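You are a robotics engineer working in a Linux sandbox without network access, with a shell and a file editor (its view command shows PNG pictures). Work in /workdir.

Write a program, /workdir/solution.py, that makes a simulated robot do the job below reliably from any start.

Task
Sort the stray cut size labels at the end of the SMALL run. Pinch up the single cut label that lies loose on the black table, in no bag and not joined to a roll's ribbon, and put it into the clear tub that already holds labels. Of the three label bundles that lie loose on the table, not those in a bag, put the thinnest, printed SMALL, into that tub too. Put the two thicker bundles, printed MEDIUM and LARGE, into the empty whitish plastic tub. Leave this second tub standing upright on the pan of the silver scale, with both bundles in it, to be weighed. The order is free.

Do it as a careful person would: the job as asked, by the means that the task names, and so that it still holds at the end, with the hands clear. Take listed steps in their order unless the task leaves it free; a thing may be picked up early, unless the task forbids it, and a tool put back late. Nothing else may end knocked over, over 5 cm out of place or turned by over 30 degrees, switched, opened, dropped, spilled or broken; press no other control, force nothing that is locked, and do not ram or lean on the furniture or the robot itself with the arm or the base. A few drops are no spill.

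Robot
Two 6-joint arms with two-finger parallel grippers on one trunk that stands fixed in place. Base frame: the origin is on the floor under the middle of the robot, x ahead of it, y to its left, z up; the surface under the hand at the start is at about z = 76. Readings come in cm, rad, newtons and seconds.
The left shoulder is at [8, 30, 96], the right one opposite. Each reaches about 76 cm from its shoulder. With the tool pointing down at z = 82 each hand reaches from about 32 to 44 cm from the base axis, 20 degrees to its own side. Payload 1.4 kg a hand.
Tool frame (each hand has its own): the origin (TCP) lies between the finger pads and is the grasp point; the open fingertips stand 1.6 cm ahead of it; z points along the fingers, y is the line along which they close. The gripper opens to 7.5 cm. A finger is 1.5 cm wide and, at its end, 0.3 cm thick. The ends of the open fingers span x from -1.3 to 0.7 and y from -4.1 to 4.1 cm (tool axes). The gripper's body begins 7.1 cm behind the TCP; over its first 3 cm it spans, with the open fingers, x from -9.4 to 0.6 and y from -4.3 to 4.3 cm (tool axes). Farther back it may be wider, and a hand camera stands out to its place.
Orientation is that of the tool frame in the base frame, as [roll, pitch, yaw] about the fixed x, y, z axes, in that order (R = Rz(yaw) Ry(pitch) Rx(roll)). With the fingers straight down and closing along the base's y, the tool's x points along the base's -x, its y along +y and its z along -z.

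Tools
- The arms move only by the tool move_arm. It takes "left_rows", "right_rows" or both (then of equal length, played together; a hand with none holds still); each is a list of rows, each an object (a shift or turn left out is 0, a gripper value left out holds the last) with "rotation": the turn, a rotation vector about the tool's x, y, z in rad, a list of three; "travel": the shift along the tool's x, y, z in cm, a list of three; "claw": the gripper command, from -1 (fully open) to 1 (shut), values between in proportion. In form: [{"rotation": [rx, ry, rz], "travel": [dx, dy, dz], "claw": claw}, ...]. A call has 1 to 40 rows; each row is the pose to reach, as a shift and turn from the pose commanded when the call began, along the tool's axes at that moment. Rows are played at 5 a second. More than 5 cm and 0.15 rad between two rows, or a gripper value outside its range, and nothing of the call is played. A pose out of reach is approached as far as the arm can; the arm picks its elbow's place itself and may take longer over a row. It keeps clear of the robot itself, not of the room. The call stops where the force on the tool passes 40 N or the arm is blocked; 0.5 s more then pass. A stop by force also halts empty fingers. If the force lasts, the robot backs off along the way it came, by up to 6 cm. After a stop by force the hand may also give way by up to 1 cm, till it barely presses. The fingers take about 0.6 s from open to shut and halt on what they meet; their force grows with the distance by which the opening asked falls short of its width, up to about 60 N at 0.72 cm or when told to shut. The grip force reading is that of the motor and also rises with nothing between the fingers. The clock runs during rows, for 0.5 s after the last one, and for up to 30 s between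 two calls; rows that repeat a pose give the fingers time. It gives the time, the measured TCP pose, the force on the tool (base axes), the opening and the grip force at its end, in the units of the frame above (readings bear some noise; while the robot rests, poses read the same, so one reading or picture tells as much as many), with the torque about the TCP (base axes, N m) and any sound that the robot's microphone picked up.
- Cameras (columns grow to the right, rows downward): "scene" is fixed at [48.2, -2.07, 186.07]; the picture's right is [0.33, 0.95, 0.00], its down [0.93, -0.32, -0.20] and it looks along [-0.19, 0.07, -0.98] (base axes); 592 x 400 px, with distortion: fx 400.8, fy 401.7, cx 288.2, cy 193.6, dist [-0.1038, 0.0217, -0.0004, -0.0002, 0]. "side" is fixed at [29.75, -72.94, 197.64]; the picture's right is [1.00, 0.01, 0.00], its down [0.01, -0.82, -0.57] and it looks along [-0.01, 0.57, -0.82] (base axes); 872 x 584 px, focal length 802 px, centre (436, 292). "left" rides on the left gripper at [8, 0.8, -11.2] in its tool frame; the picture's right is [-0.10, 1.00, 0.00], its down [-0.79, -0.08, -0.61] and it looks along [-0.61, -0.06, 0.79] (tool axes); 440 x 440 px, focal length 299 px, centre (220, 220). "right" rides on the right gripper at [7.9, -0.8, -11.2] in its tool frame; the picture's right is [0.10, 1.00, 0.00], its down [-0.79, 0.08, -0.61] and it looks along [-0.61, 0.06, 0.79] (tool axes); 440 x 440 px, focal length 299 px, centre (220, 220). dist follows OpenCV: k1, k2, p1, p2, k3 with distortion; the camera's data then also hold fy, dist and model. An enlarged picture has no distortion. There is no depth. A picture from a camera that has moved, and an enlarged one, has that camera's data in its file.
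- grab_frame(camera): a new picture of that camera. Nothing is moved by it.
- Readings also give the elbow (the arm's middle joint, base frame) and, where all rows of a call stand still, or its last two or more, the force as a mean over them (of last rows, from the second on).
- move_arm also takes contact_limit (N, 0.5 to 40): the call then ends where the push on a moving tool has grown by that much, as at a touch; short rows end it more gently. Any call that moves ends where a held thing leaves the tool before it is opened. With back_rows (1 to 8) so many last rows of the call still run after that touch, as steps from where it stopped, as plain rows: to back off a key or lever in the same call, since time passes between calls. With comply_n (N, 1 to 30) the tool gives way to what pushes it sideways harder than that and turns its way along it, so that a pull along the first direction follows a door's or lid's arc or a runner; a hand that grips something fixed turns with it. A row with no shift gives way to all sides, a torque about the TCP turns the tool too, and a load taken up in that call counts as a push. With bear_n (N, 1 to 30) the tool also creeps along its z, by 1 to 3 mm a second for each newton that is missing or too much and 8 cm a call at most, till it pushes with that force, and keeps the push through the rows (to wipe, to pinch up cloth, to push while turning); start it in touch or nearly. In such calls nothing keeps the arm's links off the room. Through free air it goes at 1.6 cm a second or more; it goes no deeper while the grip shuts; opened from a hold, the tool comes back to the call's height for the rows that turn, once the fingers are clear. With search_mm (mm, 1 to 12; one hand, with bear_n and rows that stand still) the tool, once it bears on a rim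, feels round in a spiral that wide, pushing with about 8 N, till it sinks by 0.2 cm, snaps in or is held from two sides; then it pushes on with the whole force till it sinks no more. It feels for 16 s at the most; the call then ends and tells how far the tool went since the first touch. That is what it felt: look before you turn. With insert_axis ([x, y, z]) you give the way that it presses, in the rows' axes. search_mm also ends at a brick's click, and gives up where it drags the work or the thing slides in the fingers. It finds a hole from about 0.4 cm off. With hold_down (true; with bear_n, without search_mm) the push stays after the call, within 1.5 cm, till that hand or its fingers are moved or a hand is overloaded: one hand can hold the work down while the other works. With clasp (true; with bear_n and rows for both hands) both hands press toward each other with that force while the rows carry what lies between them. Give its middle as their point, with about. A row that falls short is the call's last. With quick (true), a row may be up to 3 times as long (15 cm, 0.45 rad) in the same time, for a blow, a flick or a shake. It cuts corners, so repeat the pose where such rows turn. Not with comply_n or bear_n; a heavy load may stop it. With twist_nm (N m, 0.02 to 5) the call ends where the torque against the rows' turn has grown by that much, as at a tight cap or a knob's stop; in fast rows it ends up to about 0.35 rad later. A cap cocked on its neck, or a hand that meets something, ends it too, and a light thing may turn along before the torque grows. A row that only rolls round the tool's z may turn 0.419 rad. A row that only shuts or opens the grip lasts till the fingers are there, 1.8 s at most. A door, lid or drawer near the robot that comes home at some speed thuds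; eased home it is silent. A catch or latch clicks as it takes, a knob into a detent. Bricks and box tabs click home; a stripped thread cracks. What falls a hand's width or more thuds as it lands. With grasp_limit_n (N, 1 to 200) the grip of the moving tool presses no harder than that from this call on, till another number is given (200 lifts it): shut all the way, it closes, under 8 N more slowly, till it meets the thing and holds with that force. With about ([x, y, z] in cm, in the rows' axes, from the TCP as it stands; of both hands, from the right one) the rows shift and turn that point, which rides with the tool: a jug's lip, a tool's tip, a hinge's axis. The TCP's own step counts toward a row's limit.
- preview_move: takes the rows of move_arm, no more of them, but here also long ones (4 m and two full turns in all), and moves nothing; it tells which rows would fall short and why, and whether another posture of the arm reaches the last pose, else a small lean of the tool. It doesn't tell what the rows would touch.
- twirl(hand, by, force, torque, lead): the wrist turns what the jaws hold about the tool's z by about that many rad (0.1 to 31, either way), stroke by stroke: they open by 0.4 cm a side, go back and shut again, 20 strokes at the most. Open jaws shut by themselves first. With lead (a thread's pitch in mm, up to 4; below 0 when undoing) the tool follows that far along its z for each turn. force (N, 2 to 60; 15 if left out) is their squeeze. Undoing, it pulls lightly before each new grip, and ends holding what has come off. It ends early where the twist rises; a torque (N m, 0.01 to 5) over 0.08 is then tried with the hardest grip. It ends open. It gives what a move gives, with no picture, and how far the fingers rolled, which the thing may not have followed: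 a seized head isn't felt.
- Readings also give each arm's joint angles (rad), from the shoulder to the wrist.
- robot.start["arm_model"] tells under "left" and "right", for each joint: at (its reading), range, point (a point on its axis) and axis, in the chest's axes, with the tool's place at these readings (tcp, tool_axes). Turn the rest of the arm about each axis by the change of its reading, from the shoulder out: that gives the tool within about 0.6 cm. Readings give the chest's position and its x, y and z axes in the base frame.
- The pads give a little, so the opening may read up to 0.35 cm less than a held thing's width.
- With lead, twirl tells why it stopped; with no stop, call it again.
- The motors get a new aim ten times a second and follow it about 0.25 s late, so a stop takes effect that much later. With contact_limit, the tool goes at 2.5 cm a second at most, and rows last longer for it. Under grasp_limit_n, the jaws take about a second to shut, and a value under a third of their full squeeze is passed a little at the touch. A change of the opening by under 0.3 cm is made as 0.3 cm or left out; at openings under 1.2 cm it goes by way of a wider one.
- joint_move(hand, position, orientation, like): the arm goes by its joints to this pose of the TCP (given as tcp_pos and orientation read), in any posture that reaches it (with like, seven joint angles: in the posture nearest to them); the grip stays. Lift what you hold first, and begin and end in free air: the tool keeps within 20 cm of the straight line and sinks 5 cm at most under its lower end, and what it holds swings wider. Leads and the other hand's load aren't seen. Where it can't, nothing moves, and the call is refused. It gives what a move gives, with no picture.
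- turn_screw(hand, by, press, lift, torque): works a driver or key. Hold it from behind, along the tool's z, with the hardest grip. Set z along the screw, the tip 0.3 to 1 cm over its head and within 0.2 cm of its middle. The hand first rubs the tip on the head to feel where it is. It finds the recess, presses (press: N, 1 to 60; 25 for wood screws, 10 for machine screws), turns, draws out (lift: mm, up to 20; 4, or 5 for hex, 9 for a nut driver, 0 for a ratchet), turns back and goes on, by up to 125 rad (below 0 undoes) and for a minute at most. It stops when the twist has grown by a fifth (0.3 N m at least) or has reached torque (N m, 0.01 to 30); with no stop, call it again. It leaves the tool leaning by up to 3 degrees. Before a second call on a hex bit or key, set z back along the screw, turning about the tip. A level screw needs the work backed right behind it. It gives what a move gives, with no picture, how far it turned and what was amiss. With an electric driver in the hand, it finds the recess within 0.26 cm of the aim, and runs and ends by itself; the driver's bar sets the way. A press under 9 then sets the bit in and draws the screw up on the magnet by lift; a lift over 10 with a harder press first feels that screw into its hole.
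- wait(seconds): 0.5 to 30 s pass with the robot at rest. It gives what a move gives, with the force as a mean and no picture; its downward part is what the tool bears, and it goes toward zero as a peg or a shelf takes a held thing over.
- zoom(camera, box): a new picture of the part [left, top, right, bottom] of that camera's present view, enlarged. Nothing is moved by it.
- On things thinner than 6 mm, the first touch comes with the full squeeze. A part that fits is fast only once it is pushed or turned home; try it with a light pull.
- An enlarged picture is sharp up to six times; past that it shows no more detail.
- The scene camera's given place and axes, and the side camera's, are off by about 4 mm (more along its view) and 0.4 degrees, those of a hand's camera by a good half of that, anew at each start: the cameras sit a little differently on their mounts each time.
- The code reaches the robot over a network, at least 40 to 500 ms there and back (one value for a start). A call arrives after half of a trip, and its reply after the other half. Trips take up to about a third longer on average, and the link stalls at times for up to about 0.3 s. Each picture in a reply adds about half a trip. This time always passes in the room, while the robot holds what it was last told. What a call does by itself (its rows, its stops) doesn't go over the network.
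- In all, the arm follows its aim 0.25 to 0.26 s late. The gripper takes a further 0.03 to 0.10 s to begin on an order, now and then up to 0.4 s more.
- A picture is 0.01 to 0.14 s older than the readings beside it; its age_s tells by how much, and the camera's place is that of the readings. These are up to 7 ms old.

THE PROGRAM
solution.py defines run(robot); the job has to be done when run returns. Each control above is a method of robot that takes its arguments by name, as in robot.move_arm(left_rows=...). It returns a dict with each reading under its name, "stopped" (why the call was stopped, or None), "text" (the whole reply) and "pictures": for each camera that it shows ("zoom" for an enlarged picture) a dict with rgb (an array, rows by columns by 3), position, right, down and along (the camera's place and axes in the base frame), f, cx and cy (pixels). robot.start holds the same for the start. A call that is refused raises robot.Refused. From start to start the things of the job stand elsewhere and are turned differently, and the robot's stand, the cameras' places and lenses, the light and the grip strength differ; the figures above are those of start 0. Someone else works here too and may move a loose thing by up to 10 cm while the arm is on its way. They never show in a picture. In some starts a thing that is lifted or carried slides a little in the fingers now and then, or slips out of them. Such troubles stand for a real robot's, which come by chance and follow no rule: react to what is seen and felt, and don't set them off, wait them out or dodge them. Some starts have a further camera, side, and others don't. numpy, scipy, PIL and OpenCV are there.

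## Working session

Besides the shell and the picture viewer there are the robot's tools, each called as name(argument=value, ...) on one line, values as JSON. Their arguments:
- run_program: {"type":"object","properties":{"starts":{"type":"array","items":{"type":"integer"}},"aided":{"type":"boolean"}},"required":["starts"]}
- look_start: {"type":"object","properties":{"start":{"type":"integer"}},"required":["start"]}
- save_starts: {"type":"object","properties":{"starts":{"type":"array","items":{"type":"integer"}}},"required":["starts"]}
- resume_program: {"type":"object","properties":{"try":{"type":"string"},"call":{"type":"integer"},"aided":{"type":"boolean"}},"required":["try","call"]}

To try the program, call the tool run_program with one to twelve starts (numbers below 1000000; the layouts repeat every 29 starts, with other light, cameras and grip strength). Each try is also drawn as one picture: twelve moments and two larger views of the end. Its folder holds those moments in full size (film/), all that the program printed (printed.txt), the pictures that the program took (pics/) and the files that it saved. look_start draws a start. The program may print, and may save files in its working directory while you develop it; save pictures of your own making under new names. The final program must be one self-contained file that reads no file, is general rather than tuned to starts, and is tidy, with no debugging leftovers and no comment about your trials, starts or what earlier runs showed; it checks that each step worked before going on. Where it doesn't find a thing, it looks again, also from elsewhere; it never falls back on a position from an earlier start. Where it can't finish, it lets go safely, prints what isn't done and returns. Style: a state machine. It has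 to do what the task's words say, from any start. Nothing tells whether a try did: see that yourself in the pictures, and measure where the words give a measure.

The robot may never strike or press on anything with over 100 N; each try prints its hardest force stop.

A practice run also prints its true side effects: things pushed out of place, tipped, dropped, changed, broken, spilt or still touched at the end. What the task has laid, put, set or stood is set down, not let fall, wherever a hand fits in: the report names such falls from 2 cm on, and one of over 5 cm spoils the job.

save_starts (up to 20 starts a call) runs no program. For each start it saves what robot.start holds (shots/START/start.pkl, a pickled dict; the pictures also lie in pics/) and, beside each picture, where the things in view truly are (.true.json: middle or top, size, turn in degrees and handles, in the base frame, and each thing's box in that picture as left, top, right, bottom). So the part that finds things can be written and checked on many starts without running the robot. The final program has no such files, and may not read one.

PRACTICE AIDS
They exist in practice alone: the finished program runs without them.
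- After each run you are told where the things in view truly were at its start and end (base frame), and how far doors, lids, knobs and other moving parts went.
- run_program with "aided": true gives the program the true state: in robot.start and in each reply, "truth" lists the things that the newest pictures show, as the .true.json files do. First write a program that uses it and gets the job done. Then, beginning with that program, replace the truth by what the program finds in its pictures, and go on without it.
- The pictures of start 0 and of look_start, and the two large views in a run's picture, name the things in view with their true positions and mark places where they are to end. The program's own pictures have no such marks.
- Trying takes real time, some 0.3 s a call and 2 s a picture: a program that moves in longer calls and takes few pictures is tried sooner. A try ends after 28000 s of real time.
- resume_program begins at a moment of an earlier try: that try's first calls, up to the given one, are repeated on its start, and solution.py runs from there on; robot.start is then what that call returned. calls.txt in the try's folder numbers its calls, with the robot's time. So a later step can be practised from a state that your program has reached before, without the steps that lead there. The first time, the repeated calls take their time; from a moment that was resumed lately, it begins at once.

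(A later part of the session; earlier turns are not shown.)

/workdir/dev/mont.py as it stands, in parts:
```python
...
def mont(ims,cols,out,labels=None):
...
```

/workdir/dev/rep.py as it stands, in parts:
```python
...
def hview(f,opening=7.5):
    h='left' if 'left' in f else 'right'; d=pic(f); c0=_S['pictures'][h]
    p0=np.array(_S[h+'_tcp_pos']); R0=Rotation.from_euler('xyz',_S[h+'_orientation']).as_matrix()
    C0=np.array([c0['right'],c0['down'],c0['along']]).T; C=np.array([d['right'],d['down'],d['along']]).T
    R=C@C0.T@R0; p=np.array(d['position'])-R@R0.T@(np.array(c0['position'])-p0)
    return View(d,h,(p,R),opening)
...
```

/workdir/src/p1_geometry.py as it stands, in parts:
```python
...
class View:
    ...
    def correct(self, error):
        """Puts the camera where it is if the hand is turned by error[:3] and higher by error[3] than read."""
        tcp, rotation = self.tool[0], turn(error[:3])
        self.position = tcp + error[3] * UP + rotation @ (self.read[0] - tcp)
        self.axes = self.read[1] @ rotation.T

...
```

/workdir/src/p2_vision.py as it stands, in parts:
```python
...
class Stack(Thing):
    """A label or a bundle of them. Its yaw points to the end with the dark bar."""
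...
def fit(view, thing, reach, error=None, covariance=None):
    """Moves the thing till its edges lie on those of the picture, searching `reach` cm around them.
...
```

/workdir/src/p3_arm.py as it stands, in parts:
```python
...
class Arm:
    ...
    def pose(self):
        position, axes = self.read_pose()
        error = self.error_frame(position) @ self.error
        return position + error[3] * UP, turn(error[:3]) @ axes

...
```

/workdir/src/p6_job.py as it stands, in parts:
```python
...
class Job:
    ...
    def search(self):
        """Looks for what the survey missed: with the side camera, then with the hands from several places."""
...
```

```bash
cd /workdir && cat src/p5*.py src/p6*.py; cat dev/build.py dev/rep.py dev/mont.py
```

```text
from p4_plan import *  # BUILD: drop


class Scene:
    """Where the things stand, as far as the cameras have shown them."""

    CENTRE, SIZE = (47.0, 0.0), (70.0, 110.0)

    def __init__(self, robot):
        self.robot = robot
        self.view = None
        self.things = {}
        self.seen = set()

    def __getitem__(self, name):
        return self.things[name]

    def note(self, name, thing):
        self.things[name] = thing
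        self.seen.add(name)

    def obstacles(self, *besides):
        return [thing for name, thing in self.things.items() if name not in besides and name != "label"]

    def grab(self, camera):
        reply = self.robot.grab_frame(camera=camera)
        if truth(reply): log("     T", truth(reply))  # BUILD: drop
        return View(reply["pictures"][camera], camera)

    def closer(self, view, point, times):
        """An enlarged picture around the point. A hand's view is close enough as it is."""
        if view.tool is not None:
            return view
        size = np.array(view.grey.shape[::-1])
        corner = np.clip(view.project(point) - size / times / 2, 0, size - size / times)
        box = [int(value) for value in (*corner, *(corner + size / times))]
        return View(self.robot.zoom(camera=view.camera, box=box)["pictures"]["zoom"])

    def survey(self, wanted):
        """Looks over the table with the scene camera."""
        self.view, self.seen = self.grab("scene"), set()
        self.things = {name: thing for name, thing in self.things.items() if not isinstance(thing, Stack)}
        self.scan(self.view, wanted)

    def scan(self, view, wanted):
        """Looks in this view for whatever has not been seen since the survey began."""
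        if "scale" not in self.seen:
            self.find_scale(view)
        if not {"label tub", "spare tub"} <= self.seen:
            self.find_tubs(view)
        if "roll" not in self.seen:
            roll = search_outline(view, [Roll(self.CENTRE)], self.CENTRE, self.SIZE)[0]
            if roll.match > 0.6:
                self.note("roll", roll)
        self.find_stacks(view, set(wanted) & {"label", *THICKNESS})

    def unmoved(self, view, name):
        if name not in self.things:
            return False
        thing = copy.deepcopy(self[name])
        fit_from_afar(view, thing, 0.5)
        return thing.support > 0.5 and thing.distance(self[name]) < 0.3

    def find_scale(self, view):
        if self.unmoved(view, "scale"):
            return self.seen.add("scale")
        models = [Scale(self.CENTRE, yaw) for yaw in np.radians(np.arange(0, 180, 3))]
        for scale in search_outline(view, models, self.CENTRE, self.SIZE, 3, 0.35):
            close = self.closer(view, scale.top, 2.5)
            fit_from_afar(close, scale, 1.0)
            contrast = face_display(close, scale)
            log("  scale", scale.pan.round(1), round(scale.match, 2), round(scale.support, 2), np.round(contrast))  # BUILD: drop
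            if scale.support > 0.45 and contrast > 25:
                return self.note("scale", scale)

    def off_pan(self, tub):
        return np.linalg.norm(tub.xy - self["scale"].pan[:2]) if "scale" in self.things else np.inf

    def find_tubs(self, view):
        names = ["label tub", "spare tub"]
        self.seen.update(name for name in names if self.unmoved(view, name))
        for tub in search_outline(view, [Tub(self.CENTRE)], self.CENTRE, self.SIZE, 4):
            missing = [name for name in names if name not in self.seen]
            if not missing or any(tub.distance(self[name]) < 8 for name in names if name in self.seen):
                continue
            if self.off_pan(tub) < 7:
                tub.resize(view.position, TUB_HEIGHT, self["scale"].top[2])
            close = self.closer(view, tub.top, 3.5)
            fit_from_afar(close, tub, 1.0)
            log("  tub", tub.top.round(1), round(tub.match, 2), round(tub.support, 2), round(clutter(close, tub), 1))  # BUILD: drop
            if set(names) <= set(self.things):
                name = min(names, key=lambda name: tub.distance(self[name]))
            else:
                name = "label tub" if clutter(close, tub) > 2.0 else "spare tub"
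            if tub.support > 0.6 and name in missing:
                self.note(name, tub)

    def find_stacks(self, view, wanted):
        for guess in search_stacks(view, Stack(self.CENTRE, 0, 1.5), (40, 0), (50, 104), 10, 0.25):
            if guess.match < (0.75 if wanted <= self.seen else 0.5) or dark_surround(view, guess) < 0.3:
                continue
            if any(self[name].clearance(guess.top[None])[0] < 0 for name in self.seen):
                continue
            close = self.closer(view, guess.top, 5)
            stack = search_stacks(close, guess, guess.xy, 11)[0]
            fit(close, stack, 0.6)
            words = read_word(close, stack)
            word = max(words, key=words.get)
            name = word if band_redness(close, stack) > 0.08 else "label"
            stack.resize(close.position, THICKNESS.get(name, LABEL_THICKNESS), TABLE)
            fit(close, stack, 0.6)
            dark = dark_surround(close, stack)
            if stack.support > 0.5 and words[word] > 0.45: log("  stack", name, stack.xy.round(1), "m %.2f %.2f s %.2f" % (guess.match, stack.match, stack.support), word, np.round(list(words.values()), 2), "red %.2f dark %.2f" % (band_redness(close, stack), dark))  # BUILD: drop
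            loose = dark > 0.7 and stack.support > 0.75 if name == "label" else dark > 0.4 and stack.support > 0.55
            if words[word] > 0.55 and loose and name not in self.seen:
                stack.free_end = free_end(close, stack)
                self.note(name, stack)

    def free_spots(self, near):
        """Places on the bare table, no nearer to its edge than `near`: roomy and close ones first."""
        top = TopView(self.view, self.CENTRE, self.SIZE, TABLE, 0.5)
        grey = ndimage.median_filter(top.grey, 3)
        bare = (grey < 1.5 * np.percentile(grey, 30) + 15) & (top.seen > 0)
        space = ndimage.distance_transform_edt(bare) * top.step
        merit = np.minimum(space, 9) - 0.15 * np.linalg.norm(top.xy - near, axis=2)
        usable = (space > 5) & (top.xy[..., 0] > near[0] - 1) & (np.abs(top.xy[..., 1]) < 48)
        usable[::2] = usable[:, ::2] = False
        return top.xy[usable][np.argsort(-merit[usable])]
from p5_scene import *  # BUILD: drop
import time  # BUILD: drop

Load = namedtuple("Load", "width outline position axes")

HOME = {"label": "label tub", "SMALL": "label tub", "MEDIUM": "spare tub", "LARGE": "spare tub", "spare tub": "scale"}
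ATTEMPTS, SETBACKS = 6, 30
PINCH_PUSH = 16


class Job:
    """The state machine. Each state is a method that returns the next state."""

    def __init__(self, robot):
        self.robot = robot
        self.scene = Scene(robot)
        self.arms = [Arm(robot, "left"), Arm(robot, "right")]
        self.todo = set(HOME)
        self.attempts = Counter()
        self.relaid = set()
        self.item = self.load = None

    def run(self):
        state, setbacks = self.survey, 0
        while state:
            log(state.__name__, self.item, max(arm.reply["clock"] for arm in self.arms), round(time.process_time()))  # BUILD: drop
            try:
                state = state()
            except (Setback, self.robot.Refused) as setback:
                print(f"{self.item or 'start'}: {setback}")
                log("SETBACK", self.item, setback)  # BUILD: drop
                setbacks += 1
                state = self.recover if setbacks < SETBACKS else self.finish

    def arm_for(self, item):
        """The arm on the side of the tub that the item goes into."""
        tub = self.scene[item if item == "spare tub" else HOME[item]]
        return min(self.arms, key=lambda arm: np.linalg.norm(arm.kinematics.points[0] - tub.top))

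    def holding(self):
        return self.load is not None and self.arm.opening > 0.4 * self.load.width

    def sight(self, thing, tolerance, least_support):
        seen = self.arm.sight(thing, tolerance, least_support)
        if seen is None:
            raise Setback(f"the {'tub' if isinstance(thing, Tub) else 'item'} is not where it was")
        return seen

    def sight_tub(self, tub, axes):
        """Looks at the tub's rim from before and above it. Returns the tub as this arm sees it."""
        self.arm.travel(tub.top + 5 * behind(axes) + 8.5 * UP, axes)
        return self.sight(tub, 2.5, 0.55)

    def survey(self):
        """Takes stock of the table and of what is still to do."""
        for arm in self.arms:
            arm.park()
        self.scene.survey(self.todo)
        self.todo.update(self.scene.seen & set(HOME))
        if "spare tub" in self.scene.seen and self.scene.off_pan(self.scene["spare tub"]) < 1.3:
            self.todo.discard("spare tub")
        return self.choose

    def merit(self, item):
        """How good a moment it is to deal with the item."""
        if item == "label":
            return 100.0
        if item == "spare tub":
            waiting = [name for name in self.todo & {"MEDIUM", "LARGE"} if self.attempts[name] < ATTEMPTS]
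            return -100.0 if waiting else 50.0
        if not {item, HOME[item]} <= self.scene.seen:
            return -50.0
        merit, _ = plan_grasp(self.arm_for(item), self.scene[item], self.scene.obstacles(item))
        return max(merit, -20.0) - 0.5 * self.attempts[item]

    def choose(self):
        items = sorted(item for item in self.todo if self.attempts[item] < ATTEMPTS)
        if not items:
            return self.finish
        self.item = max(items, key=self.merit)
        self.attempts[self.item] += 1
        if not {self.item, HOME[self.item]} <= self.scene.seen:
            return self.search
        return self.prepare

    def search(self):
        """Looks for what the survey missed: with the side camera, then with the hands from several places."""
        needed = {self.item, HOME[self.item]}
        if "side" in self.robot.start["pictures"]:
            self.scene.scan(self.scene.grab("side"), needed)
        for (arm, side), x, y in itertools.product(zip(self.arms, (1, -1)), (32, 46), (32, 10)):
            if needed <= self.scene.seen:
                break
            if y * side * self.arm.pose()[0][1] < 0:
                self.arm.park()
            self.arm = arm
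            position = np.array([x, y * side, TRAVEL_HEIGHT + 2])
            arm.travel(position, attitude(arm.kinematics.azimuth(position), 0.1))
            self.scene.scan(arm.look(), needed)
        if not needed <= self.scene.seen:
            raise Setback(f"the {' and the '.join(needed - self.scene.seen)} cannot be found")
        return self.prepare

    def prepare(self):
        """Picks the arm and, if the error of its readings is in doubt, measures it on the tub's rim."""
        self.arm = self.arm_for(self.item)
        for arm in self.arms:
            if arm is not self.arm:
                arm.park()
        if self.item == "spare tub":
            return self.lift_tub
        if self.arm.in_doubt:
            tub = self.scene[HOME[self.item]]
            self.sight_tub(tub, attitude(self.arm.kinematics.azimuth(tub.top), 0.45))
        return self.pinch_label if self.item == "label" else self.grasp_bundle

    def close_in(self):
        """Brings the open fingers to just over the item, looking at each step. Returns it and the grasp."""
        arm, stack = self.arm, self.scene[self.item]
        merit, grasp = plan_grasp(arm, stack, self.scene.obstacles(self.item))
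        log("  grasp", round(merit, 2), grasp and np.round(grasp, 2))  # BUILD: drop
        if grasp is None:
            raise Setback("the hand cannot get at it")
        position, axes, _ = grasp_pose(stack, grasp)
        arm.travel(backed_off(position, axes, TRAVEL_HEIGHT - position[2]), axes)
        arm.grip(grasp.opening)
        stack = self.sight(stack, 2.8, 0.6)
        for above, within in ((4.5, 0.6), (1.0, 0.25)):
            position, axes, cover = grasp_pose(stack, grasp)
            arm.go(backed_off(position, axes, max(cover, 0) + above), axes, pace=2.0, within=within)
            stack = self.sight(stack, 1.2, 0.6)
        return stack, grasp

    def pinch_label(self):
        """One fingertip pins an end of the label to the table while the other rolls it up from the far end."""
        arm = self.arm
        label, grasp = self.close_in()
        position, axes, _ = grasp_pose(label, grasp)
        arm.go(position + 0.5 * UP, axes, pace=1.5, within=0.15)
        for stride in np.linspace(0.4, 1.2, 8):
            arm.play([{}] * 11, bear_n=PINCH_PUSH)
            log("  bear", (turn(-label.yaw * UP) @ (arm.tip() - label.top)).round(2), arm.reading("ft_force"))  # BUILD: drop
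            steps = np.append(np.arange(arm.opening - stride, 0.2, -stride), [0] * 4)
            if not arm.play([{"claw": claw(step)} for step in steps], bear_n=PINCH_PUSH):
                break
        position, axes = arm.pose()
        arm.move(position + 5 * UP, axes, pace=1.0)
        self.load = Load(0.2, box_outline((-2.3, 1.7), (-0.8, 0.8), (-0.3, 3.2)), position, axes)
        log("  pinched", arm.opening, arm.tip().round(1)); arm.look()  # BUILD: drop
        if not self.holding():
            raise Setback("the pinch missed it")
        return self.deposit

    def grasp_bundle(self):
        arm = self.arm
        stack, grasp = self.close_in()
        position, axes, cover = grasp_pose(stack, grasp)
        if arm.feel(position, axes) > max(cover - 0.4, 0.8):
            raise Setback("the fingers met something")
        arm.grip(0)
        log("  gripped", arm.opening, arm.tip().round(2)); arm.look()  # BUILD: drop
        if abs(arm.opening - span(stack, grasp.spin)) > 0.6:
            arm.grip(grasp.opening)
            raise Setback("the grip missed it")
        position, axes = arm.pose()
        a, b = stack.length / 2, stack.width / 2
        outline = (stack.place(box_outline((-a, a), (-b, b), (0, 1))) - position) @ axes
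        self.load = Load(span(stack, grasp.spin), outline, position, axes)
        arm.go(backed_off(position, axes, TRAVEL_HEIGHT - position[2]), axes, pace=2.0)
        return self.deposit

    def deposit(self):
        """Lowers the held item to the tub's floor, or onto what lies there, and lets go of it."""
        arm, load, home = self.arm, self.load, HOME[self.item]
        tub, opening = self.scene[home], max(load.width + 0.8, 3.2)
        fill = sum(THICKNESS[name] for name in THICKNESS if HOME[name] == home and name not in self.todo)
        floor = tub.level + fill + (0.7 if home == "label tub" else 0.3)
        entry = plan_entry(arm, tub, floor, load.outline, opening, self.scene.obstacles(self.item, home))
        if entry is None:
            raise Setback("the hand cannot get into the tub")
        fall = entry.height - THICKNESS.get(self.item, 1.6) / 2
        log("  entry", entry.offset.round(1), entry.axes[:, 2].round(2), "fall", round(fall, 2))  # BUILD: drop
        if fall > 2.5 and self.item in THICKNESS and self.item not in self.relaid:
            self.relaid.add(self.item)
            return self.put_down
        tub = self.sight_tub(tub, entry.axes)
        hang = -(load.outline @ entry.axes.T)[:, 2].min()
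        arm.go(tub.top + [*entry.offset[:2], hang + 2.0], entry.axes, within=0.5)
        tub = self.sight(tub, 1.5, 0.5)
        if arm.feel(tub.top + [*entry.offset[:2], -0.5], entry.axes, 0.6) > 1.2:
            raise Setback("the hand met the rim")
        tub = self.sight(tub, 1.0, 0.45)
        arm.go(tub.top + [*entry.offset[:2], -2.0], entry.axes, within=0.25)
        if not self.holding():
            raise Setback("it slipped from the fingers")
        short = arm.feel(tub.top + entry.offset, entry.axes, 0.45)
        log("  down", round(short, 2), arm.tip().round(2), arm.reading("ft_force"), arm.opening); arm.look()  # BUILD: drop
        if short > 2.5:
            raise Setback("the hand was stopped above the tub's floor")
        arm.grip(opening)
        arm.shift(4.5 * UP + 0.8 * behind(entry.axes), pace=1.0, within=1.0)
        arm.grip(0)
        log("  empty?", arm.opening); arm.look()  # BUILD: drop
        if self.holding():
            raise Setback("it is still between the fingers")
        self.load = None
        self.todo.remove(self.item)
        return self.survey

    def put_down(self):
        """Lays the held item on a roomy spot of the table, where it can be grasped afresh."""
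        arm, load = self.arm, self.load
        points = np.vstack([hand_outline(FULL_OPENING), load.outline])
        for spot in self.scene.free_spots(load.position[:2]):
            position = np.append(spot, load.position[2])
            axes = turn((arm.kinematics.azimuth(position) - arm.kinematics.azimuth(load.position)) * UP) @ load.axes
            if room(position + points @ axes.T, self.scene.obstacles(self.item)) > 1.5 and all(
                    arm.reaches(position + height * UP, axes, 0.15) for height in (0, 8)):
                break
        else:
            position, axes = load.position, load.axes
        log("  spot", position.round(1))  # BUILD: drop
        arm.travel(backed_off(position, axes, TRAVEL_HEIGHT - position[2]), axes)
        arm.go(backed_off(position, axes, 2.5), axes, pace=2.0, within=0.8)
        arm.feel(position, axes, 0.5)
        arm.grip(max(load.width + 1.5, 4.2))
        self.load = None
        arm.go(backed_off(position, axes, 7), axes, pace=2.0)
        return self.survey

    def lift_tub(self):
        """Pinches the spare tub's wall at the rim and lifts it a little higher than the pan."""
        arm, scale, tub = self.arm, self.scene["scale"], self.scene["spare tub"]
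        goal = Tub(scale.pan, scale.top[2])
        carry = plan_carry(arm, tub, goal, self.scene.obstacles("spare tub"))
        log("  carry", carry and np.round(carry, 2))  # BUILD: drop
        if carry is None:
            raise Setback("the arm cannot take it to the scale")
        seen = self.sight_tub(tub, attitude(carry.bearing + carry.side * np.pi / 2, 0.45))
        arm.grip(3.6)
        for above, within in ((5.5, 0.6), (3.8, 0.3)):
            position, axes = rim_pose(seen, *carry[:3])
            arm.go(position + above * UP, axes, within=within)
            seen = self.sight(seen, 1.5, 0.45)
        if arm.feel(*rim_pose(seen, *carry[:3])) > 0.8:
            raise Setback("the fingers met the rim")
        arm.grip(0)
        log("  rim gripped", arm.opening, arm.tip().round(2))  # BUILD: drop
        if not 0.1 < arm.opening < 1.2:
            arm.grip(3.6)
            raise Setback("the grip missed the rim")
        position, axes = arm.pose()
        spun = turn(carry.spin * UP)
        self.load = Load(0.3, None, goal.top + (seen.top - tub.top) + spun @ (position - seen.top), spun @ axes)
        arm.go(position + (goal.level - tub.level + 2.4) * UP, axes, pace=1.0, within=0.6)
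        arm.look()  # BUILD: drop
        return self.stand_tub

    def stand_tub(self):
        arm, position, axes = self.arm, self.load.position, self.load.axes
        arm.go(position + 2.4 * UP, axes, pace=1.2, within=0.6)
        arm.go(position + 1.5 * UP, axes, pace=1.0, within=0.3)
        arm.look()  # BUILD: drop
        if not self.holding():
            raise Setback("it slipped from the fingers")
        short = arm.feel(position - 0.2 * UP, axes, 0.6)
        log("  set", round(short, 2), arm.reading("ft_force"))  # BUILD: drop
        arm.grip(3.0)
        self.load = None
        arm.shift(4 * UP, pace=1.2)
        arm.look()  # BUILD: drop
        return self.survey

    def recover(self):
        """After a setback: goes on with what is still in the hand, or else starts afresh."""
        arm = self.arm
        if self.holding() and self.item != "spare tub":
            self.attempts[self.item] += 1
            arm.park()
            self.scene.survey({HOME[self.item]})
            return self.deposit if self.attempts[self.item] <= ATTEMPTS else self.put_down
        if self.holding():
            arm.play([{}] * 15, bear_n=3)
        self.load = None
        if arm.opening < 3.0:
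            arm.grip(3.6)
        arm.rise()
        arm.doubt()
        return self.survey

    def finish(self):
        for item in sorted(self.todo):
            print(f"Not done: the {item} is not at the {HOME[item]}.")
        if not self.todo:
            print("Done.")


def run(robot):
    Job(robot).run()
import sys,glob
keep='--dev' in sys.argv
parts=[]
for f in sorted(glob.glob('/workdir/src/p*.py')):
    L=[l for l in open(f).read().split('\n') if not('# BUILD: drop' in l and (not keep or l.startswith('from p')))]
    parts.append('\n'.join(L).strip('\n'))
open('/workdir/solution.py','w').write('\n\n\n'.join(parts)+'\n')
import sys,json,pickle,glob,os; sys.path.insert(0,'/workdir'); sys.path.insert(0,'/workdir/dev')
from solution import *
from mont import mont
def pic(f):
    d=json.load(open(f[:-4]+'.json')); d['rgb']=cv2.imread(f)[:,:,::-1].copy(); return d
_S=pickle.load(open('/workdir/shots/0/start.pkl','rb'))
def hview(f,opening=7.5):
    h='left' if 'left' in f else 'right'; d=pic(f); c0=_S['pictures'][h]
    p0=np.array(_S[h+'_tcp_pos']); R0=Rotation.from_euler('xyz',_S[h+'_orientation']).as_matrix()
    C0=np.array([c0['right'],c0['down'],c0['along']]).T; C=np.array([d['right'],d['down'],d['along']]).T
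    R=C@C0.T@R0; p=np.array(d['position'])-R@R0.T@(np.array(c0['position'])-p0)
    return View(d,h,(p,R),opening)
def overlay(v,t,k=2):
    im=cv2.resize(v.rgb[:,:,::-1].astype(np.uint8),None,fx=k,fy=k,interpolation=cv2.INTER_CUBIC)
    e=t.edges(v.position); px=v.project(t.place(e[:,:3]))
    for q in px: cv2.circle(im,tuple(np.round((q+0.5)*k-0.5).astype(int).clip(-999,9999).tolist()),1,(0,0,255),-1)
    return im
import sys,cv2,numpy as np
def mont(ims,cols,out,labels=None):
    h=max(i.shape[0] for i in ims); w=max(i.shape[1] for i in ims)
    rows=(len(ims)+cols-1)//cols
    M=np.zeros((rows*h,cols*w,3),np.uint8)
    for k,i in enumerate(ims):
        i=i.copy()
        if i.ndim==2: i=cv2.cvtColor(i,cv2.COLOR_GRAY2BGR)
        if labels: cv2.putText(i,str(labels[k]),(4,16),0,0.55,(0,255,255),2)
        M[k//cols*h:k//cols*h+i.shape[0],k%cols*w:k%cols*w+i.shape[1]]=i
    cv2.imwrite(out,M)
if __name__=='__main__':
    cam=sys.argv[1]; cols=int(sys.argv[2]); ss=[int(x) for x in sys.argv[3:]]
    mont([cv2.imread(f'shots/{s}/pics/000_{cam}.png') for s in ss],cols,'v/m.png',ss)
```

```bash
cd /workdir && for s in 40 41; do echo == $s; grep -v '^     T' runs/022_start$s/log.txt | grep -v 'sight' | cut -c1-170 | sed -n 1,200p | grep -n -i 'label\|SETBACK' | head -50; done
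```

```text
== 40
8:  stack label [ 31.8 -20.6] m 0.83 0.83 s 1.00 SMALL [0.82 0.25 0.3 ] red 0.01 dark 0.92
9:  stack label [ 42.1 -26.1] m 0.80 0.76 s 0.72 SMALL [0.84 0.27 0.29] red 0.02 dark 0.81
11:prepare label 9.8 4
12:pinch_label label 20.7 5
18:deposit label 46.3 5
23:survey label 71.8 6
27:  stack label [ 42.1 -26.2] m 0.80 0.76 s 0.55 SMALL [0.84 0.27 0.29] red 0.01 dark 0.81
28:choose label 78.5 8
41:  stack label [ 42.1 -26.2] m 0.80 0.76 s 0.61 SMALL [0.84 0.27 0.29] red 0.01 dark 0.81
56:  stack label [ 42.1 -26.2] m 0.80 0.76 s 0.62 SMALL [0.84 0.27 0.29] red 0.01 dark 0.81
68:  stack label [ 42.1 -26.1] m 0.80 0.76 s 0.76 SMALL [0.84 0.28 0.29] red 0.01 dark 0.81
70:prepare label 242.9 15
71:pinch_label label 242.9 15
73:SETBACK label the item is not where it was
74:recover label 250.0 15
75:survey label 250.0 15
76:  stack label [ 42.1 -26.2] m 0.80 0.76 s 0.56 SMALL [0.84 0.28 0.29] red 0.01 dark 0.81
77:choose label 253.8 18
78:search label 253.8 18
79:  stack label [ 35.3 -24.3] m 0.61 0.60 s 0.89 SMALL [0.5  0.3  0.08] red 0.01 dark 0.61
80:SETBACK label the label cannot be found
81:recover label 304.3 28
82:survey label 304.3 28
83:  stack label [ 42.1 -26.2] m 0.80 0.76 s 0.61 SMALL [0.84 0.28 0.29] red 0.02 dark 0.81
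84:choose label 309.8 30
85:search label 309.8 30
86:  stack label [ 35.3 -24.3] m 0.61 0.60 s 0.90 SMALL [0.5  0.3  0.07] red 0.01 dark 0.61
87:  stack label [ 44.3 -23.2] m 0.60 0.64 s 0.62 SMALL [0.5  0.3  0.08] red 0.00 dark 0.49
88:  stack label [ 44.3 -23.2] m 0.56 0.63 s 0.62 SMALL [0.5  0.3  0.08] red 0.00 dark 0.49
89:SETBACK label the label cannot be found
90:recover label 357.5 40
91:survey label 357.5 40
92:  stack label [ 42.1 -26.1] m 0.80 0.76 s 0.68 SMALL [0.84 0.27 0.29] red 0.01 dark 0.81
93:choose label 362.8 42
94:search label 362.8 42
95:  stack label [ 35.3 -24.3] m 0.61 0.60 s 0.89 SMALL [0.5  0.3  0.08] red 0.01 dark 0.61
96:  stack label [ 44.2 -23.2] m 0.59 0.64 s 0.64 SMALL [0.48 0.24 0.05] red 0.01 dark 0.53
97:  stack label [ 44.2 -23.2] m 0.57 0.64 s 0.64 SMALL [0.48 0.24 0.05] red 0.01 dark 0.53
98:SETBACK label the label cannot be found
99:recover label 411.2 53
100:survey label 411.2 53
101:  stack label [ 42.1 -26.1] m 0.80 0.76 s 0.66 SMALL [0.84 0.27 0.29] red 0.02 dark 0.81
102:choose label 416.6 55
103:search label 416.6 55
104:  stack label [ 35.3 -24.3] m 0.61 0.60 s 0.86 SMALL [0.5  0.31 0.08] red 0.01 dark 0.61
105:  stack label [ 33.5 -27.2] m 0.71 0.62 s 0.70 SMALL [0.46 0.21 0.28] red 0.00 dark 0.81
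106:  stack label [ 44.3 -23.2] m 0.61 0.65 s 0.64 SMALL [0.51 0.28 0.14] red 0.00 dark 0.47
107:  stack label [ 44.3 -23.2] m 0.55 0.64 s 0.64 SMALL [0.51 0.28 0.14] red 0.00 dark 0.47
108:SETBACK label the label cannot be found
109:recover label 464.8 65
== 41
8:  stack label [ 32.3 -24.6] m 0.85 0.83 s 1.00 SMALL [0.84 0.27 0.29] red 0.00 dark 0.90
9:  stack label [ 43.  -30.8] m 0.75 0.76 s 0.76 SMALL [0.87 0.29 0.3 ] red 0.01 dark 0.81
11:prepare label 9.3 3
12:pinch_label label 17.2 5
16:deposit label 37.7 5
20:survey label 58.4 6
25:  stack label [ 43.  -30.8] m 0.75 0.75 s 0.76 SMALL [0.87 0.28 0.3 ] red 0.01 dark 0.81
26:choose label 64.4 7
27:prepare label 64.4 8
28:pinch_label label 64.4 8
30:SETBACK label the item is not where it was
31:recover label 72.2 8
32:survey label 72.2 8
36:  stack label [ 43.  -30.8] m 0.75 0.76 s 0.76 SMALL [0.87 0.28 0.3 ] red 0.00 dark 0.81
37:choose label 75.7 10
38:prepare label 75.7 10
39:pinch_label label 82.3 12
41:SETBACK label the item is not where it was
42:recover label 89.8 12
43:survey label 89.8 12
47:  stack label [ 43.  -30.8] m 0.75 0.76 s 0.76 SMALL [0.87 0.28 0.3 ] red 0.00 dark 0.81
48:choose label 93.3 14
49:prepare label 93.3 14
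50:pinch_label label 99.8 16
52:SETBACK label the item is not where it was
53:recover label 107.2 16
54:survey label 107.2 16
58:  stack label [ 43.  -30.8] m 0.75 0.76 s 0.76 SMALL [0.87 0.28 0.3 ] red 0.00 dark 0.81
59:choose label 110.6 17
60:prepare label 110.6 18
61:pinch_label label 117.0 19
63:SETBACK label the item is not where it was
64:recover label 124.5 19
65:survey label 124.5 19
69:  stack label [ 43.  -30.8] m 0.75 0.76 s 0.76 SMALL [0.87 0.28 0.3 ] red 0.00 dark 0.81
70:choose label 127.9 21
71:prepare label 127.9 22
72:pinch_label label 134.5 23
74:SETBACK label the item is not where it was
75:recover label 141.9 23
76:survey label 141.9 23
80:  stack label [ 43.  -30.8] m 0.75 0.76 s 0.76 SMALL [0.87 0.29 0.3 ] red 0.00 dark 0.81
81:choose label 145.3 25
95:  stack label [ 43.  -30.8] m 0.75 0.76 s 0.76 SMALL [0.87 0.28 0.3 ] red 0.00 dark 0.81
108:  stack label [ 43.  -30.8] m 0.75 0.76 s 0.76 SMALL [0.87 0.28 0.3 ] red 0.00 dark 0.81
120:  stack label [ 43.  -30.8] m 0.75 0.76 s 0.76 SMALL [0.87 0.29 0.3 ] red 0.00 dark 0.81
130:  stack label [ 43.  -30.8] m 0.75 0.75 s 0.76 SMALL [0.87 0.28 0.3 ] red 0.00 dark 0.81
```

```bash
cd /workdir && cut -c1-190 runs/022_start46/log.txt | grep -v '^     T' | sed -n 20,130p
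```

```text
  entry [-0.8 -0.1 -7.4] [ 0.34  0.04 -0.94] fall 1.64
  sight Tub [47.65, -24.53, -0.0] n 2 s 0.61 [-2.3  5.8] -0.62 [ 42.7 -25.5  95.3]
  sight Tub [47.65, -24.07, -0.0] n 2 s 0.61 [-2.3  5.8] -0.61 [ 47.7 -24.7  92.1]
   feel [0.39 0.23 0.5 ] [1.6, -1.1, 2.7] [0.136, 0.356, 0.0, 1.815, 0.504, 1.553, 0.03] 
  sight Tub [47.6, -24.07, -0.0] n 2 s 0.67 [-2.3  5.9] -0.54 [ 47.6 -24.   85.8]
  down 0.04 [ 47.62 -24.1   78.98] [-0.4, 0.0, 2.1] 0.14
  empty? 0.0
survey label 59.9 6
  tub [ 47.6 -25.1  87.8] 0.81 0.68 8.3
  stack MEDIUM [26.8 15. ] m 0.93 0.92 s 0.99 MEDIUM [0.49 0.78 0.33] red 0.31 dark 0.85
  stack SMALL [27.6  6. ] m 0.93 0.90 s 1.00 SMALL [0.84 0.28 0.34] red 0.28 dark 1.00
  stack LARGE [28.7 24. ] m 0.92 0.95 s 1.00 LARGE [0.45 0.24 0.88] red 0.32 dark 1.00
choose label 65.7 7
prepare LARGE 65.7 8
  sight Tub [41.49, 15.38, -0.0] n 76 s 0.80 [-0.8 -0.6] 0.48 [37.1 17.1 94.8]
grasp_bundle LARGE 73.0 9
  grasp 2.72 [3.14 0.17 0.   0.   6.4 ]
  sight Stack [29.19, 24.92, 4.34] n 2 s 0.84 [-0.7 -0.5] 0.59 [28.2 21.3 94.5]
  sight Stack [29.13, 25.08, 4.35] n 1 s 0.94 [-0.8 -0.5] 0.72 [28.9 24.  84. ]
  sight Stack [29.14, 25.14, 4.35] n 1 s 1.00 [-0.9 -0.4] 0.73 [29.  24.7 80.2]
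  gripped 3.42 [29.14 25.34 77.12]
deposit LARGE 90.7 10
  entry [-1.2  0.5 -7.4] [ 0.31 -0.13 -0.94] fall 1.54
  sight Tub [41.48, 15.34, -0.0] n 2 s 0.59 [-0.9 -0.6] 0.45 [37.3 16.8 95.3]
  sight Tub [41.52, 15.49, -0.0] n 2 s 0.64 [-1.1 -0.7] 0.51 [40.8 15.3 91.5]
   feel [ 0.51 -0.24  0.42] [-0.5, -1.2, 1.9] [0.394, 0.325, 0.0, 1.88, 0.595, 1.58, -0.014] 
  sight Tub [41.45, 15.47, -0.0] n 2 s 0.84 [-0.8 -0.7] 0.5 [41.  15.7 85.6]
   feel [ 0.07 -0.05  1.21] [0.0, 0.4, 10.1] [0.393, 0.422, 0.0, 2.016, 0.363, 1.574, -0.014] 
   feel [ 0.81 -0.33  0.53] [-2.7, 0.5, 10.5] [0.391, 0.443, 0.0, 2.025, 0.305, 1.574, -0.016] 
   feel [ 0.82 -0.39  0.45] [-1.5, 0.5, 12.5] [0.394, 0.445, 0.0, 2.026, 0.298, 1.576, -0.014] 
  down 1.02 [41.86 15.25 79.48] [-1.5, 0.5, 12.5] 3.39
  empty? 3.42
SETBACK LARGE it is still between the fingers
recover LARGE 114.6 10
  tub [41.9 14.2 87.8] 0.88 0.81 0.4
  stack SMALL [27.6  6. ] m 0.93 0.90 s 1.00 SMALL [0.84 0.27 0.34] red 0.28 dark 1.00
  stack MEDIUM [26.8 15. ] m 0.92 0.92 s 0.99 MEDIUM [0.49 0.78 0.32] red 0.31 dark 0.81
deposit LARGE 120.9 12
  entry [-1.2  0.5 -7.4] [ 0.31 -0.14 -0.94] fall 1.54
  sight Tub [42.32, 14.49, -0.0] n 2 s 0.64 [-1.2 -0.9] 0.46 [38.  16.6 94.8]
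  sight Tub [42.26, 14.44, -0.0] n 2 s 0.68 [-1.1 -0.6] 0.47 [41.9 14.7 91.5]
   feel [ 0.51 -0.26  0.45] [-0.2, 0.9, 1.7] [0.412, 0.358, 0.0, 1.833, 0.604, 1.58, -0.014] 
  sight Tub [42.15, 14.48, -0.0] n 2 s 0.86 [-1.  -0.6] 0.5 [41.9 14.6 85.7]
  down 0.25 [41.87 14.58 79.16] [-0.5, 0.6, 1.4] 3.42
  empty? 0.0
survey LARGE 143.0 12
  tub [42.  13.8 87.8] 0.89 0.82 5.8
  stack SMALL [27.6  6. ] m 0.93 0.90 s 1.00 SMALL [0.85 0.27 0.33] red 0.28 dark 1.00
  stack MEDIUM [26.8 15. ] m 0.92 0.92 s 0.99 MEDIUM [0.48 0.78 0.33] red 0.31 dark 0.86
choose LARGE 149.2 14
prepare SMALL 149.2 14
grasp_bundle SMALL 149.2 14
  grasp 1.76 [ 3.14  0.   -0.12  0.    5.3 ]
  sight Stack [26.4, 9.1, -0.12] n 2 s 1.00 [-6.3  1.9] -0.36 [27.5  4.1 94.4]
SETBACK SMALL the item is not where it was
recover SMALL 163.6 14
survey SMALL 163.6 14
  stack SMALL [27.6  6. ] m 0.93 0.90 s 1.00 SMALL [0.84 0.27 0.34] red 0.28 dark 1.00
  stack MEDIUM [26.8 15. ] m 0.92 0.92 s 0.99 MEDIUM [0.49 0.78 0.33] red 0.32 dark 0.83
choose SMALL 173.9 16
prepare MEDIUM 173.9 16
grasp_bundle MEDIUM 173.9 16
  grasp 1.5 [4.71 0.17 0.   0.   7.3 ]
  sight Stack [26.88, 15.33, 5.92] n 1 s 1.00 [-0.9 -0.4] 0.7 [28.  18.5 94.5]
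  sight Stack [26.76, 15.14, 5.91] n 1 s 0.93 [-0.8 -0.4] 0.66 [27.5 15.8 83.2]
  sight Stack [26.71, 15.06, 5.91] n 1 s 0.90 [-0.7 -0.4] 0.59 [27.  15.5 79.3]
   feel [0.05 0.03 0.35] [-0.5, 2.3, 5.8] [0.668, 0.281, 0.0, 2.393, 0.428, 1.412, -1.271] 
  gripped 5.52 [26.63 15.03 76.74]
deposit MEDIUM 196.8 17
  entry [ 0.1 -0.  -5.6] [ 0.36 -0.16 -0.92] fall 0.53
  sight Tub [42.47, 14.26, -0.0] n 2 s 0.56 [-0.9 -0.5] 0.47 [38.  15.2 95.5]
  sight Tub [42.47, 14.27, -0.0] n 2 s 0.70 [-0.9 -0.6] 0.44 [43.3 13.9 91. ]
   feel [ 0.49 -0.17  0.59] [1.3, -1.0, 1.6] [0.41, 0.375, 0.0, 1.812, 0.559, 1.58, -0.007] 
  sight Tub [42.37, 14.22, -0.0] n 2 s 0.83 [-0.9 -0.7] 0.5 [43.5 13.9 85.8]
  down 0.06 [43.25 13.79 80.85] [-0.8, 0.3, 3.5] 5.52
  empty? 0.0
survey MEDIUM 217.3 17
  stack SMALL [27.6  6. ] m 0.93 0.90 s 1.00 SMALL [0.85 0.28 0.33] red 0.28 dark 1.00
choose MEDIUM 223.3 18
prepare spare tub 223.3 18
lift_tub spare tub 223.3 18
  carry [3.93 1.   0.31 0.  ]
  sight Tub [42.28, 13.95, -0.0] n 2 s 0.78 [-1.1 -0.7] 0.44 [39.  17.4 94.8]
  sight Tub [42.3, 14.08, -0.0] n 2 s 0.62 [-0.8 -0.5] 0.43 [37.9  8.6 90.6]
  sight Tub [42.35, 14.26, -0.0] n 2 s 0.65 [-0.7 -0.6] 0.4 [38.   8.7 88.8]
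  rim gripped 0.39 [38.01  8.82 85.09]
stand_tub spare tub 242.8 19
  set 0.29 [0.8, 0.2, 0.6]
survey spare tub 254.0 19
  tub [59.9 20.5 89.6] 0.82 0.89 9.7
  stack SMALL [27.6  6. ] m 0.93 0.90 s 1.00 SMALL [0.85 0.28 0.32] red 0.28 dark 1.00
choose spare tub 260.2 20
prepare SMALL 260.2 20
  sight Tub [48.21, -24.43, -0.0] n 75 s 0.69 [-2.4  5.9] -0.88 [ 43.5 -26.1  95. ]
grasp_bundle SMALL 265.1 21
  grasp 2.58 [3.14 0.   0.   0.   6.4 ]
  sight Stack [26.42, 9.23, -0.11] n 2 s 1.00 [-5.6  1.8] -0.71 [28.   6.1 94.5]
SETBACK SMALL the item is not where it was
recover SMALL 275.0 21
survey SMALL 275.0 21
  stack SMALL [27.6  6. ] m 0.93 0.90 s 1.00 SMALL [0.85 0.28 0.33] red 0.28 dark 1.00
choose SMALL 285.3 23
prepare SMALL 285.3 23
  sight Tub [48.23, -24.41, -0.0] n 67 s 0.64 [-2.4  5.7] -0.94 [ 43.8 -26.1  95.1]
grasp_bundle SMALL 290.6 24
  grasp 2.58 [3.14 0.   0.   0.   6.4 ]
  sight Stack [26.44, 9.2, -0.11] n 2 s 1.00 [-5.6  1.7] -0.7 [27.9  5.8 94.5]
SETBACK SMALL the item is not where it was
recover SMALL 300.3 24
survey SMALL 300.3 24
  stack SMALL [27.6  6. ] m 0.93 0.90 s 1.00 SMALL [0.85 0.28 0.33] red 0.28 dark 1.00
```

```bash
cd /workdir && grep -n -A3 'grasp 2.58' runs/022_start46/log.txt | cut -c1-250 | head -8; grep -n 'grab_frame\|zoom' runs/022_start46/calls.txt | sed -n 1,200p | awk '{printf "%s | ", $0} END {print ""}' | cut -c1-200; ls runs/022_start46/pics | grep png | tr '\n' ' '; ls runs/022_start41/pics | grep png | head -20 | tr '\n' ' '
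```

```text
164:  grasp 2.58 [3.14 0.   0.   0.   6.4 ]
165-     T single cu[47.7,-24.7,77.3] label tub[47.9,-24.2,81.9] 100 SMALL[27.8,6.6,76.8] 150 MEDIU[59.9,20.6,82.6] spare tub[59.8,21.1,83.7] 200 LARGE[60.4,20.5,79.8]
166-  sight Stack [26.42, 9.23, -0.11] n 2 s 1.00 [-5.6  1.8] -0.71 [28.   6.1 94.5]
167-SETBACK SMALL the item is not where it was
--
177:  grasp 2.58 [3.14 0.   0.   0.   6.4 ]
178-     T single cu[47.7,-24.7,77.3] label tub[47.9,-24.2,81.9] 100 SMALL[27.8,6.6,76.8] 150 MEDIU[59.9,20.6,82.6] spare tub[59.8,21.1,83.7] 200 LARGE[60.4,20.5,79.8]
179-  sight Stack [26.44, 9.2, -0.11] n 2 s 1.00 [-5.6  1.7] -0.7 [27.9  5.8 94.5]
5:5 9.4 s grab_frame | 6:6 10.2 s zoom | 7:7 10.4 s zoom | 8:8 10.6 s zoom | 9:9 11.5 s zoom | 10:10 11.9 s zoom | 11:11 12.3 s zoom | 12:12 12.8 s zoom | 14:14 17.2 s grab_frame | 17:17 22.8 s grab_f
000_left.png 000_right.png 000_scene.png 000_side.png 006_scene.png 007_zoom.png 008_zoom.png 009_zoom.png 010_zoom.png 011_zoom.png 012_zoom.png 013_zoom.png 016_right.png 020_right.png 022_right.png 024_right.png 032_right.png 036_right.png 038_right.png 042_right.png 045_right.png 051_right.png 055_scene.png 056_zoom.png 057_zoom.png 058_zoom.png 059_zoom.png 060_zoom.png 063_left.png 067_left.png 069_left.png 072_left.png 075_left.png 079_left.png 082_left.png 085_left.png 093_left.png 099_left.png 103_scene.png 104_zoom.png 105_zoom.png 106_zoom.png 107_zoom.png 110_left.png 112_left.png 115_left.png 119_left.png 125_left.png 129_scene.png 130_zoom.png 131_zoom.png 132_zoom.png 137_right.png 141_scene.png 142_zoom.png 143_zoom.png 144_zoom.png 148_left.png 150_left.png 152_left.png 157_left.png 161_left.png 163_left.png 167_left.png 170_left.png 175_left.png 179_scene.png 180_zoom.png 182_left.png 185_left.png 189_left.png 194_left.png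 199_left.png 203_left.png 206_scene.png 207_zoom.png 208_zoom.png 210_right.png 214_right.png 217_scene.png 218_zoom.png 219_zoom.png 221_right.png 224_right.png 228_scene.png 229_zoom.png 231_right.png 234_right.png 238_scene.png 239_zoom.png 240_zoom.png 242_right.png 245_right.png 249_scene.png 250_zoom.png 251_zoom.png 253_right.png 256_right.png 260_scene.png 261_zoom.png 000_left.png 000_right.png 000_scene.png 000_side.png 006_scene.png 007_zoom.png 008_zoom.png 009_zoom.png 010_zoom.png 011_zoom.png 012_zoom.png 013_zoom.png 014_zoom.png 017_right.png 021_right.png 023_right.png 025_right.png 032_right.png 036_right.png 038_right.png 
```

```bash
cd /workdir && python3 - <<'E'
import sys; sys.path.insert(0,'dev')
from rep import *
ims=[cv2.imread('runs/022_start46/pics/'+f) for f in ['210_right.png','214_right.png','206_scene.png']]
ims+= [cv2.imread('runs/022_start41/pics/'+f) for f in ['012_zoom.png','013_zoom.png','014_zoom.png']]
mont(ims,3,'v/m.png')
v=hview('runs/022_start46/pics/214_right.png',6.4)
print(v.position,v.axes,v.tool)
E
grep -n '^2[01][0-9] ' runs/022_start46/calls.txt | cut -c1-120 | sed -n 5,16p
```

```text
[ 35.79   4.92 108.47] [[ 0.0246 -0.9933 -0.1132]
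 [-0.8158 -0.0853  0.572 ]
 [-0.5779  0.0783 -0.8123]] (array([28.25646883,  6.0829049 , 96.9871388 ]), array([[ 0.99657333, -0.0730272 ,  0.04131926],
       [-0.07734184, -0.99041349,  0.11402853],
       [ 0.03258581, -0.11691096, -0.99253444]]))
204:204 335.6 s move_arm
205:205 335.7 s grab_frame
206:206 336.6 s zoom
207:207 337.0 s zoom
208:208 340.8 s move_arm
209:209 340.9 s grab_frame
210:210 349.4 s move_arm
211:211 350.7 s move_arm
212:212 350.8 s grab_frame
213:213 359.6 s move_arm
214:214 361.0 s move_arm
215:215 361.2 s grab_frame
```

View /workdir/v/m.png

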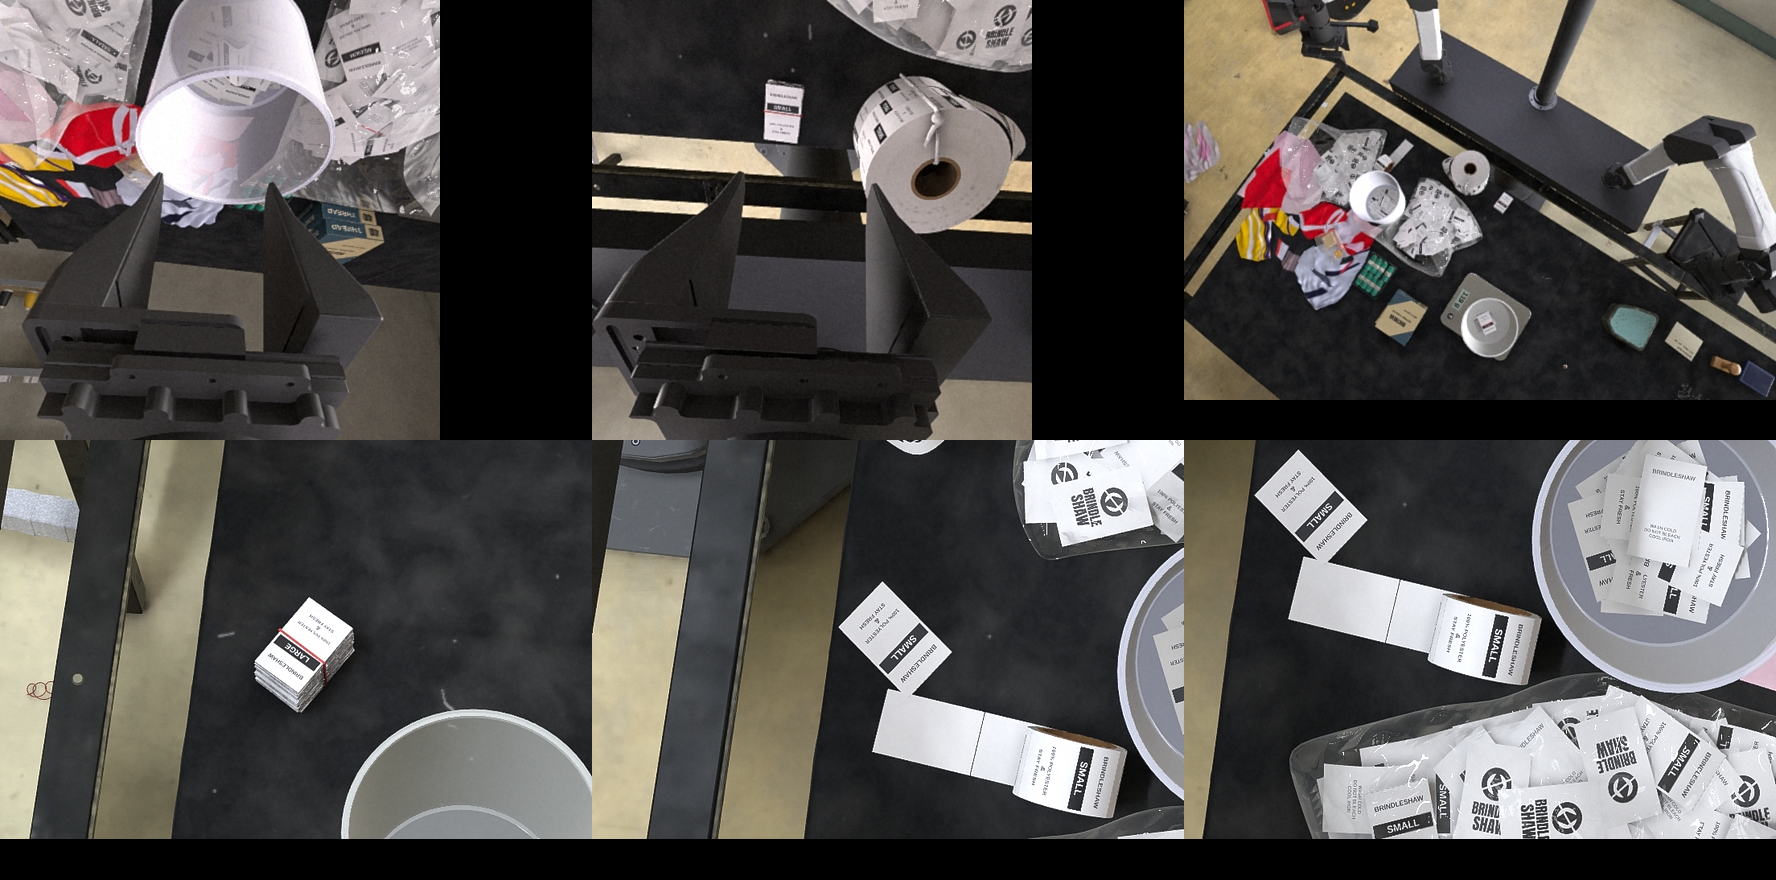

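```bash
cd /workdir && python3 - <<'E'
import sys; sys.path.insert(0,'dev')
from rep import *
v=hview('runs/022_start46/pics/214_right.png',6.4)
for e in ([0,0,0,0],[-5.6,1.8,0,-0.7],[-2.4,5.9,0,-.7],[-10,-2,0,-.7]):
    er=np.array([*np.radians(e[:3]),e[3]])
    v.correct(er)
    s=Stack((27.6,7),-0.11,1.6).search(v)
    fit(v,s,0.8)
    print(e,s.pose.round(2),s.support)
# free error, fixed truth position
s=Stack((27.8,6.6),-0.05,1.6); s.slack[:2]=0.05
for e0 in ([-12,-2,0,-.7],[-14,-3,0,0]):
    er=np.array([*np.radians(e0[:3]),e0[3]]); v.correct(er)
    t=s.search(v); print(t.pose.round(2))
E
grep -n 'right_joint\|joint' runs/022_start46/calls.txt | head -3; sed -n 1,25p runs/022_start46/log.txt | grep -v '     T' | cut -c1-150; cat runs/022_start46/pics/214_right.json | head -c 900
```

```text
[0, 0, 0, 0] [26.71 11.35 -0.11  1.6  76.  ] 0.9659090909090909
[-5.6, 1.8, 0, -0.7] [26.42  9.24 -0.11  1.6  76.  ] 1.0
[-2.4, 5.9, 0, -0.7] [24.91 10.39 -0.12  1.6  76.  ] 1.0
[-10, -2, 0, -0.7] [27.73  7.76 -0.11  1.6  76.  ] 0.9772727272727273
[27.8   7.08 -0.12  1.6  76.  ]
[27.92  6.36 -0.12  1.6  76.  ]
survey None 0.0 0
  scale [59.1 21.2 77.8] 0.92 1.0 106.0
  tub [41.1 15.  87.8] 0.9 0.81 0.5
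  tub [ 47.1 -25.1  87.8] 0.79 0.68 5.8
  stack SMALL [27.6  6. ] m 0.93 0.90 s 1.00 SMALL [0.84 0.27 0.33] red 0.28 dark 1.00
  stack MEDIUM [26.8 15. ] m 0.93 0.92 s 0.99 MEDIUM [0.49 0.78 0.33] red 0.31 dark 0.83
  stack LARGE [28.7 24. ] m 0.92 0.95 s 1.00 LARGE [0.45 0.24 0.88] red 0.32 dark 1.00
  stack label [ 27.1 -25.8] m 0.81 0.80 s 0.99 SMALL [0.85 0.26 0.34] red 0.00 dark 0.90
choose None 9.3 3
prepare label 9.3 3
  sight Tub [47.68, -24.36, -0.0] n 71 s 0.71 [-2.2  5.9] -0.66 [ 43.  -25.9  95.1]
pinch_label label 17.1 5
  grasp 0.54 [ 1.57  0.    0.   -0.85  5.3 ]
  sight Stack [27.36, -24.77, 5.58] n 2 s 1.00 [-2.8  5.7] -0.6 [ 26.9 -25.5  94.4]
  sight Stack [27.35, -24.38, 5.57] n 1 s 0.99 [-3.1  5.5] -0.25 [ 26.8 -24.2  80.7]
  sight Stack [27.31, -24.29, 5.58] n 1 s 1.00 [-3.1  5.4] -0.1 [ 26.7 -23.8  77.1]
  bear [-0.85  0.02 -0.11] [-5.7, 0.6, 17.6]
  pinched 0.14 [ 26.5 -24.1  79.2]
deposit label 38.3 5
{"position": [35.79, 4.92, 108.47], "right": [0.0246, -0.9933, -0.1132], "down": [-0.8158, -0.0853, 0.572], "along": [-0.5779, 0.0783, -0.8123], "f": 299.1, "cx": 220.0, "cy": 220.0, "age_s": 0.048}
```

```bash
cd /workdir && ls runs/022_start46 runs/022_start46/pics | grep -v 'png\|_zoom\|_left\|_right\|_scene' | head; cat runs/022_start46/printed.txt | cut -c1-220 | tail -40; ls shots
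```

```text
runs/022_start46:
calls.txt
film
log.txt
pics
printed.txt
solution.py

runs/022_start46/pics:
000_side.json
LARGE: it is still between the fingers
SMALL: the item is not where it was
SMALL: the item is not where it was
SMALL: the item is not where it was
SMALL: the item is not where it was
SMALL: the item is not where it was
SMALL: the item is not where it was
Not done: the SMALL is not at the label tub.
0
1
10
11
12
13
14
15
16
17
18
19
2
20
21
22
23
24
25
26
27
28
29
3
30
31
32
33
34
35
36
37
38
39
4
5
6
7
8
9
```

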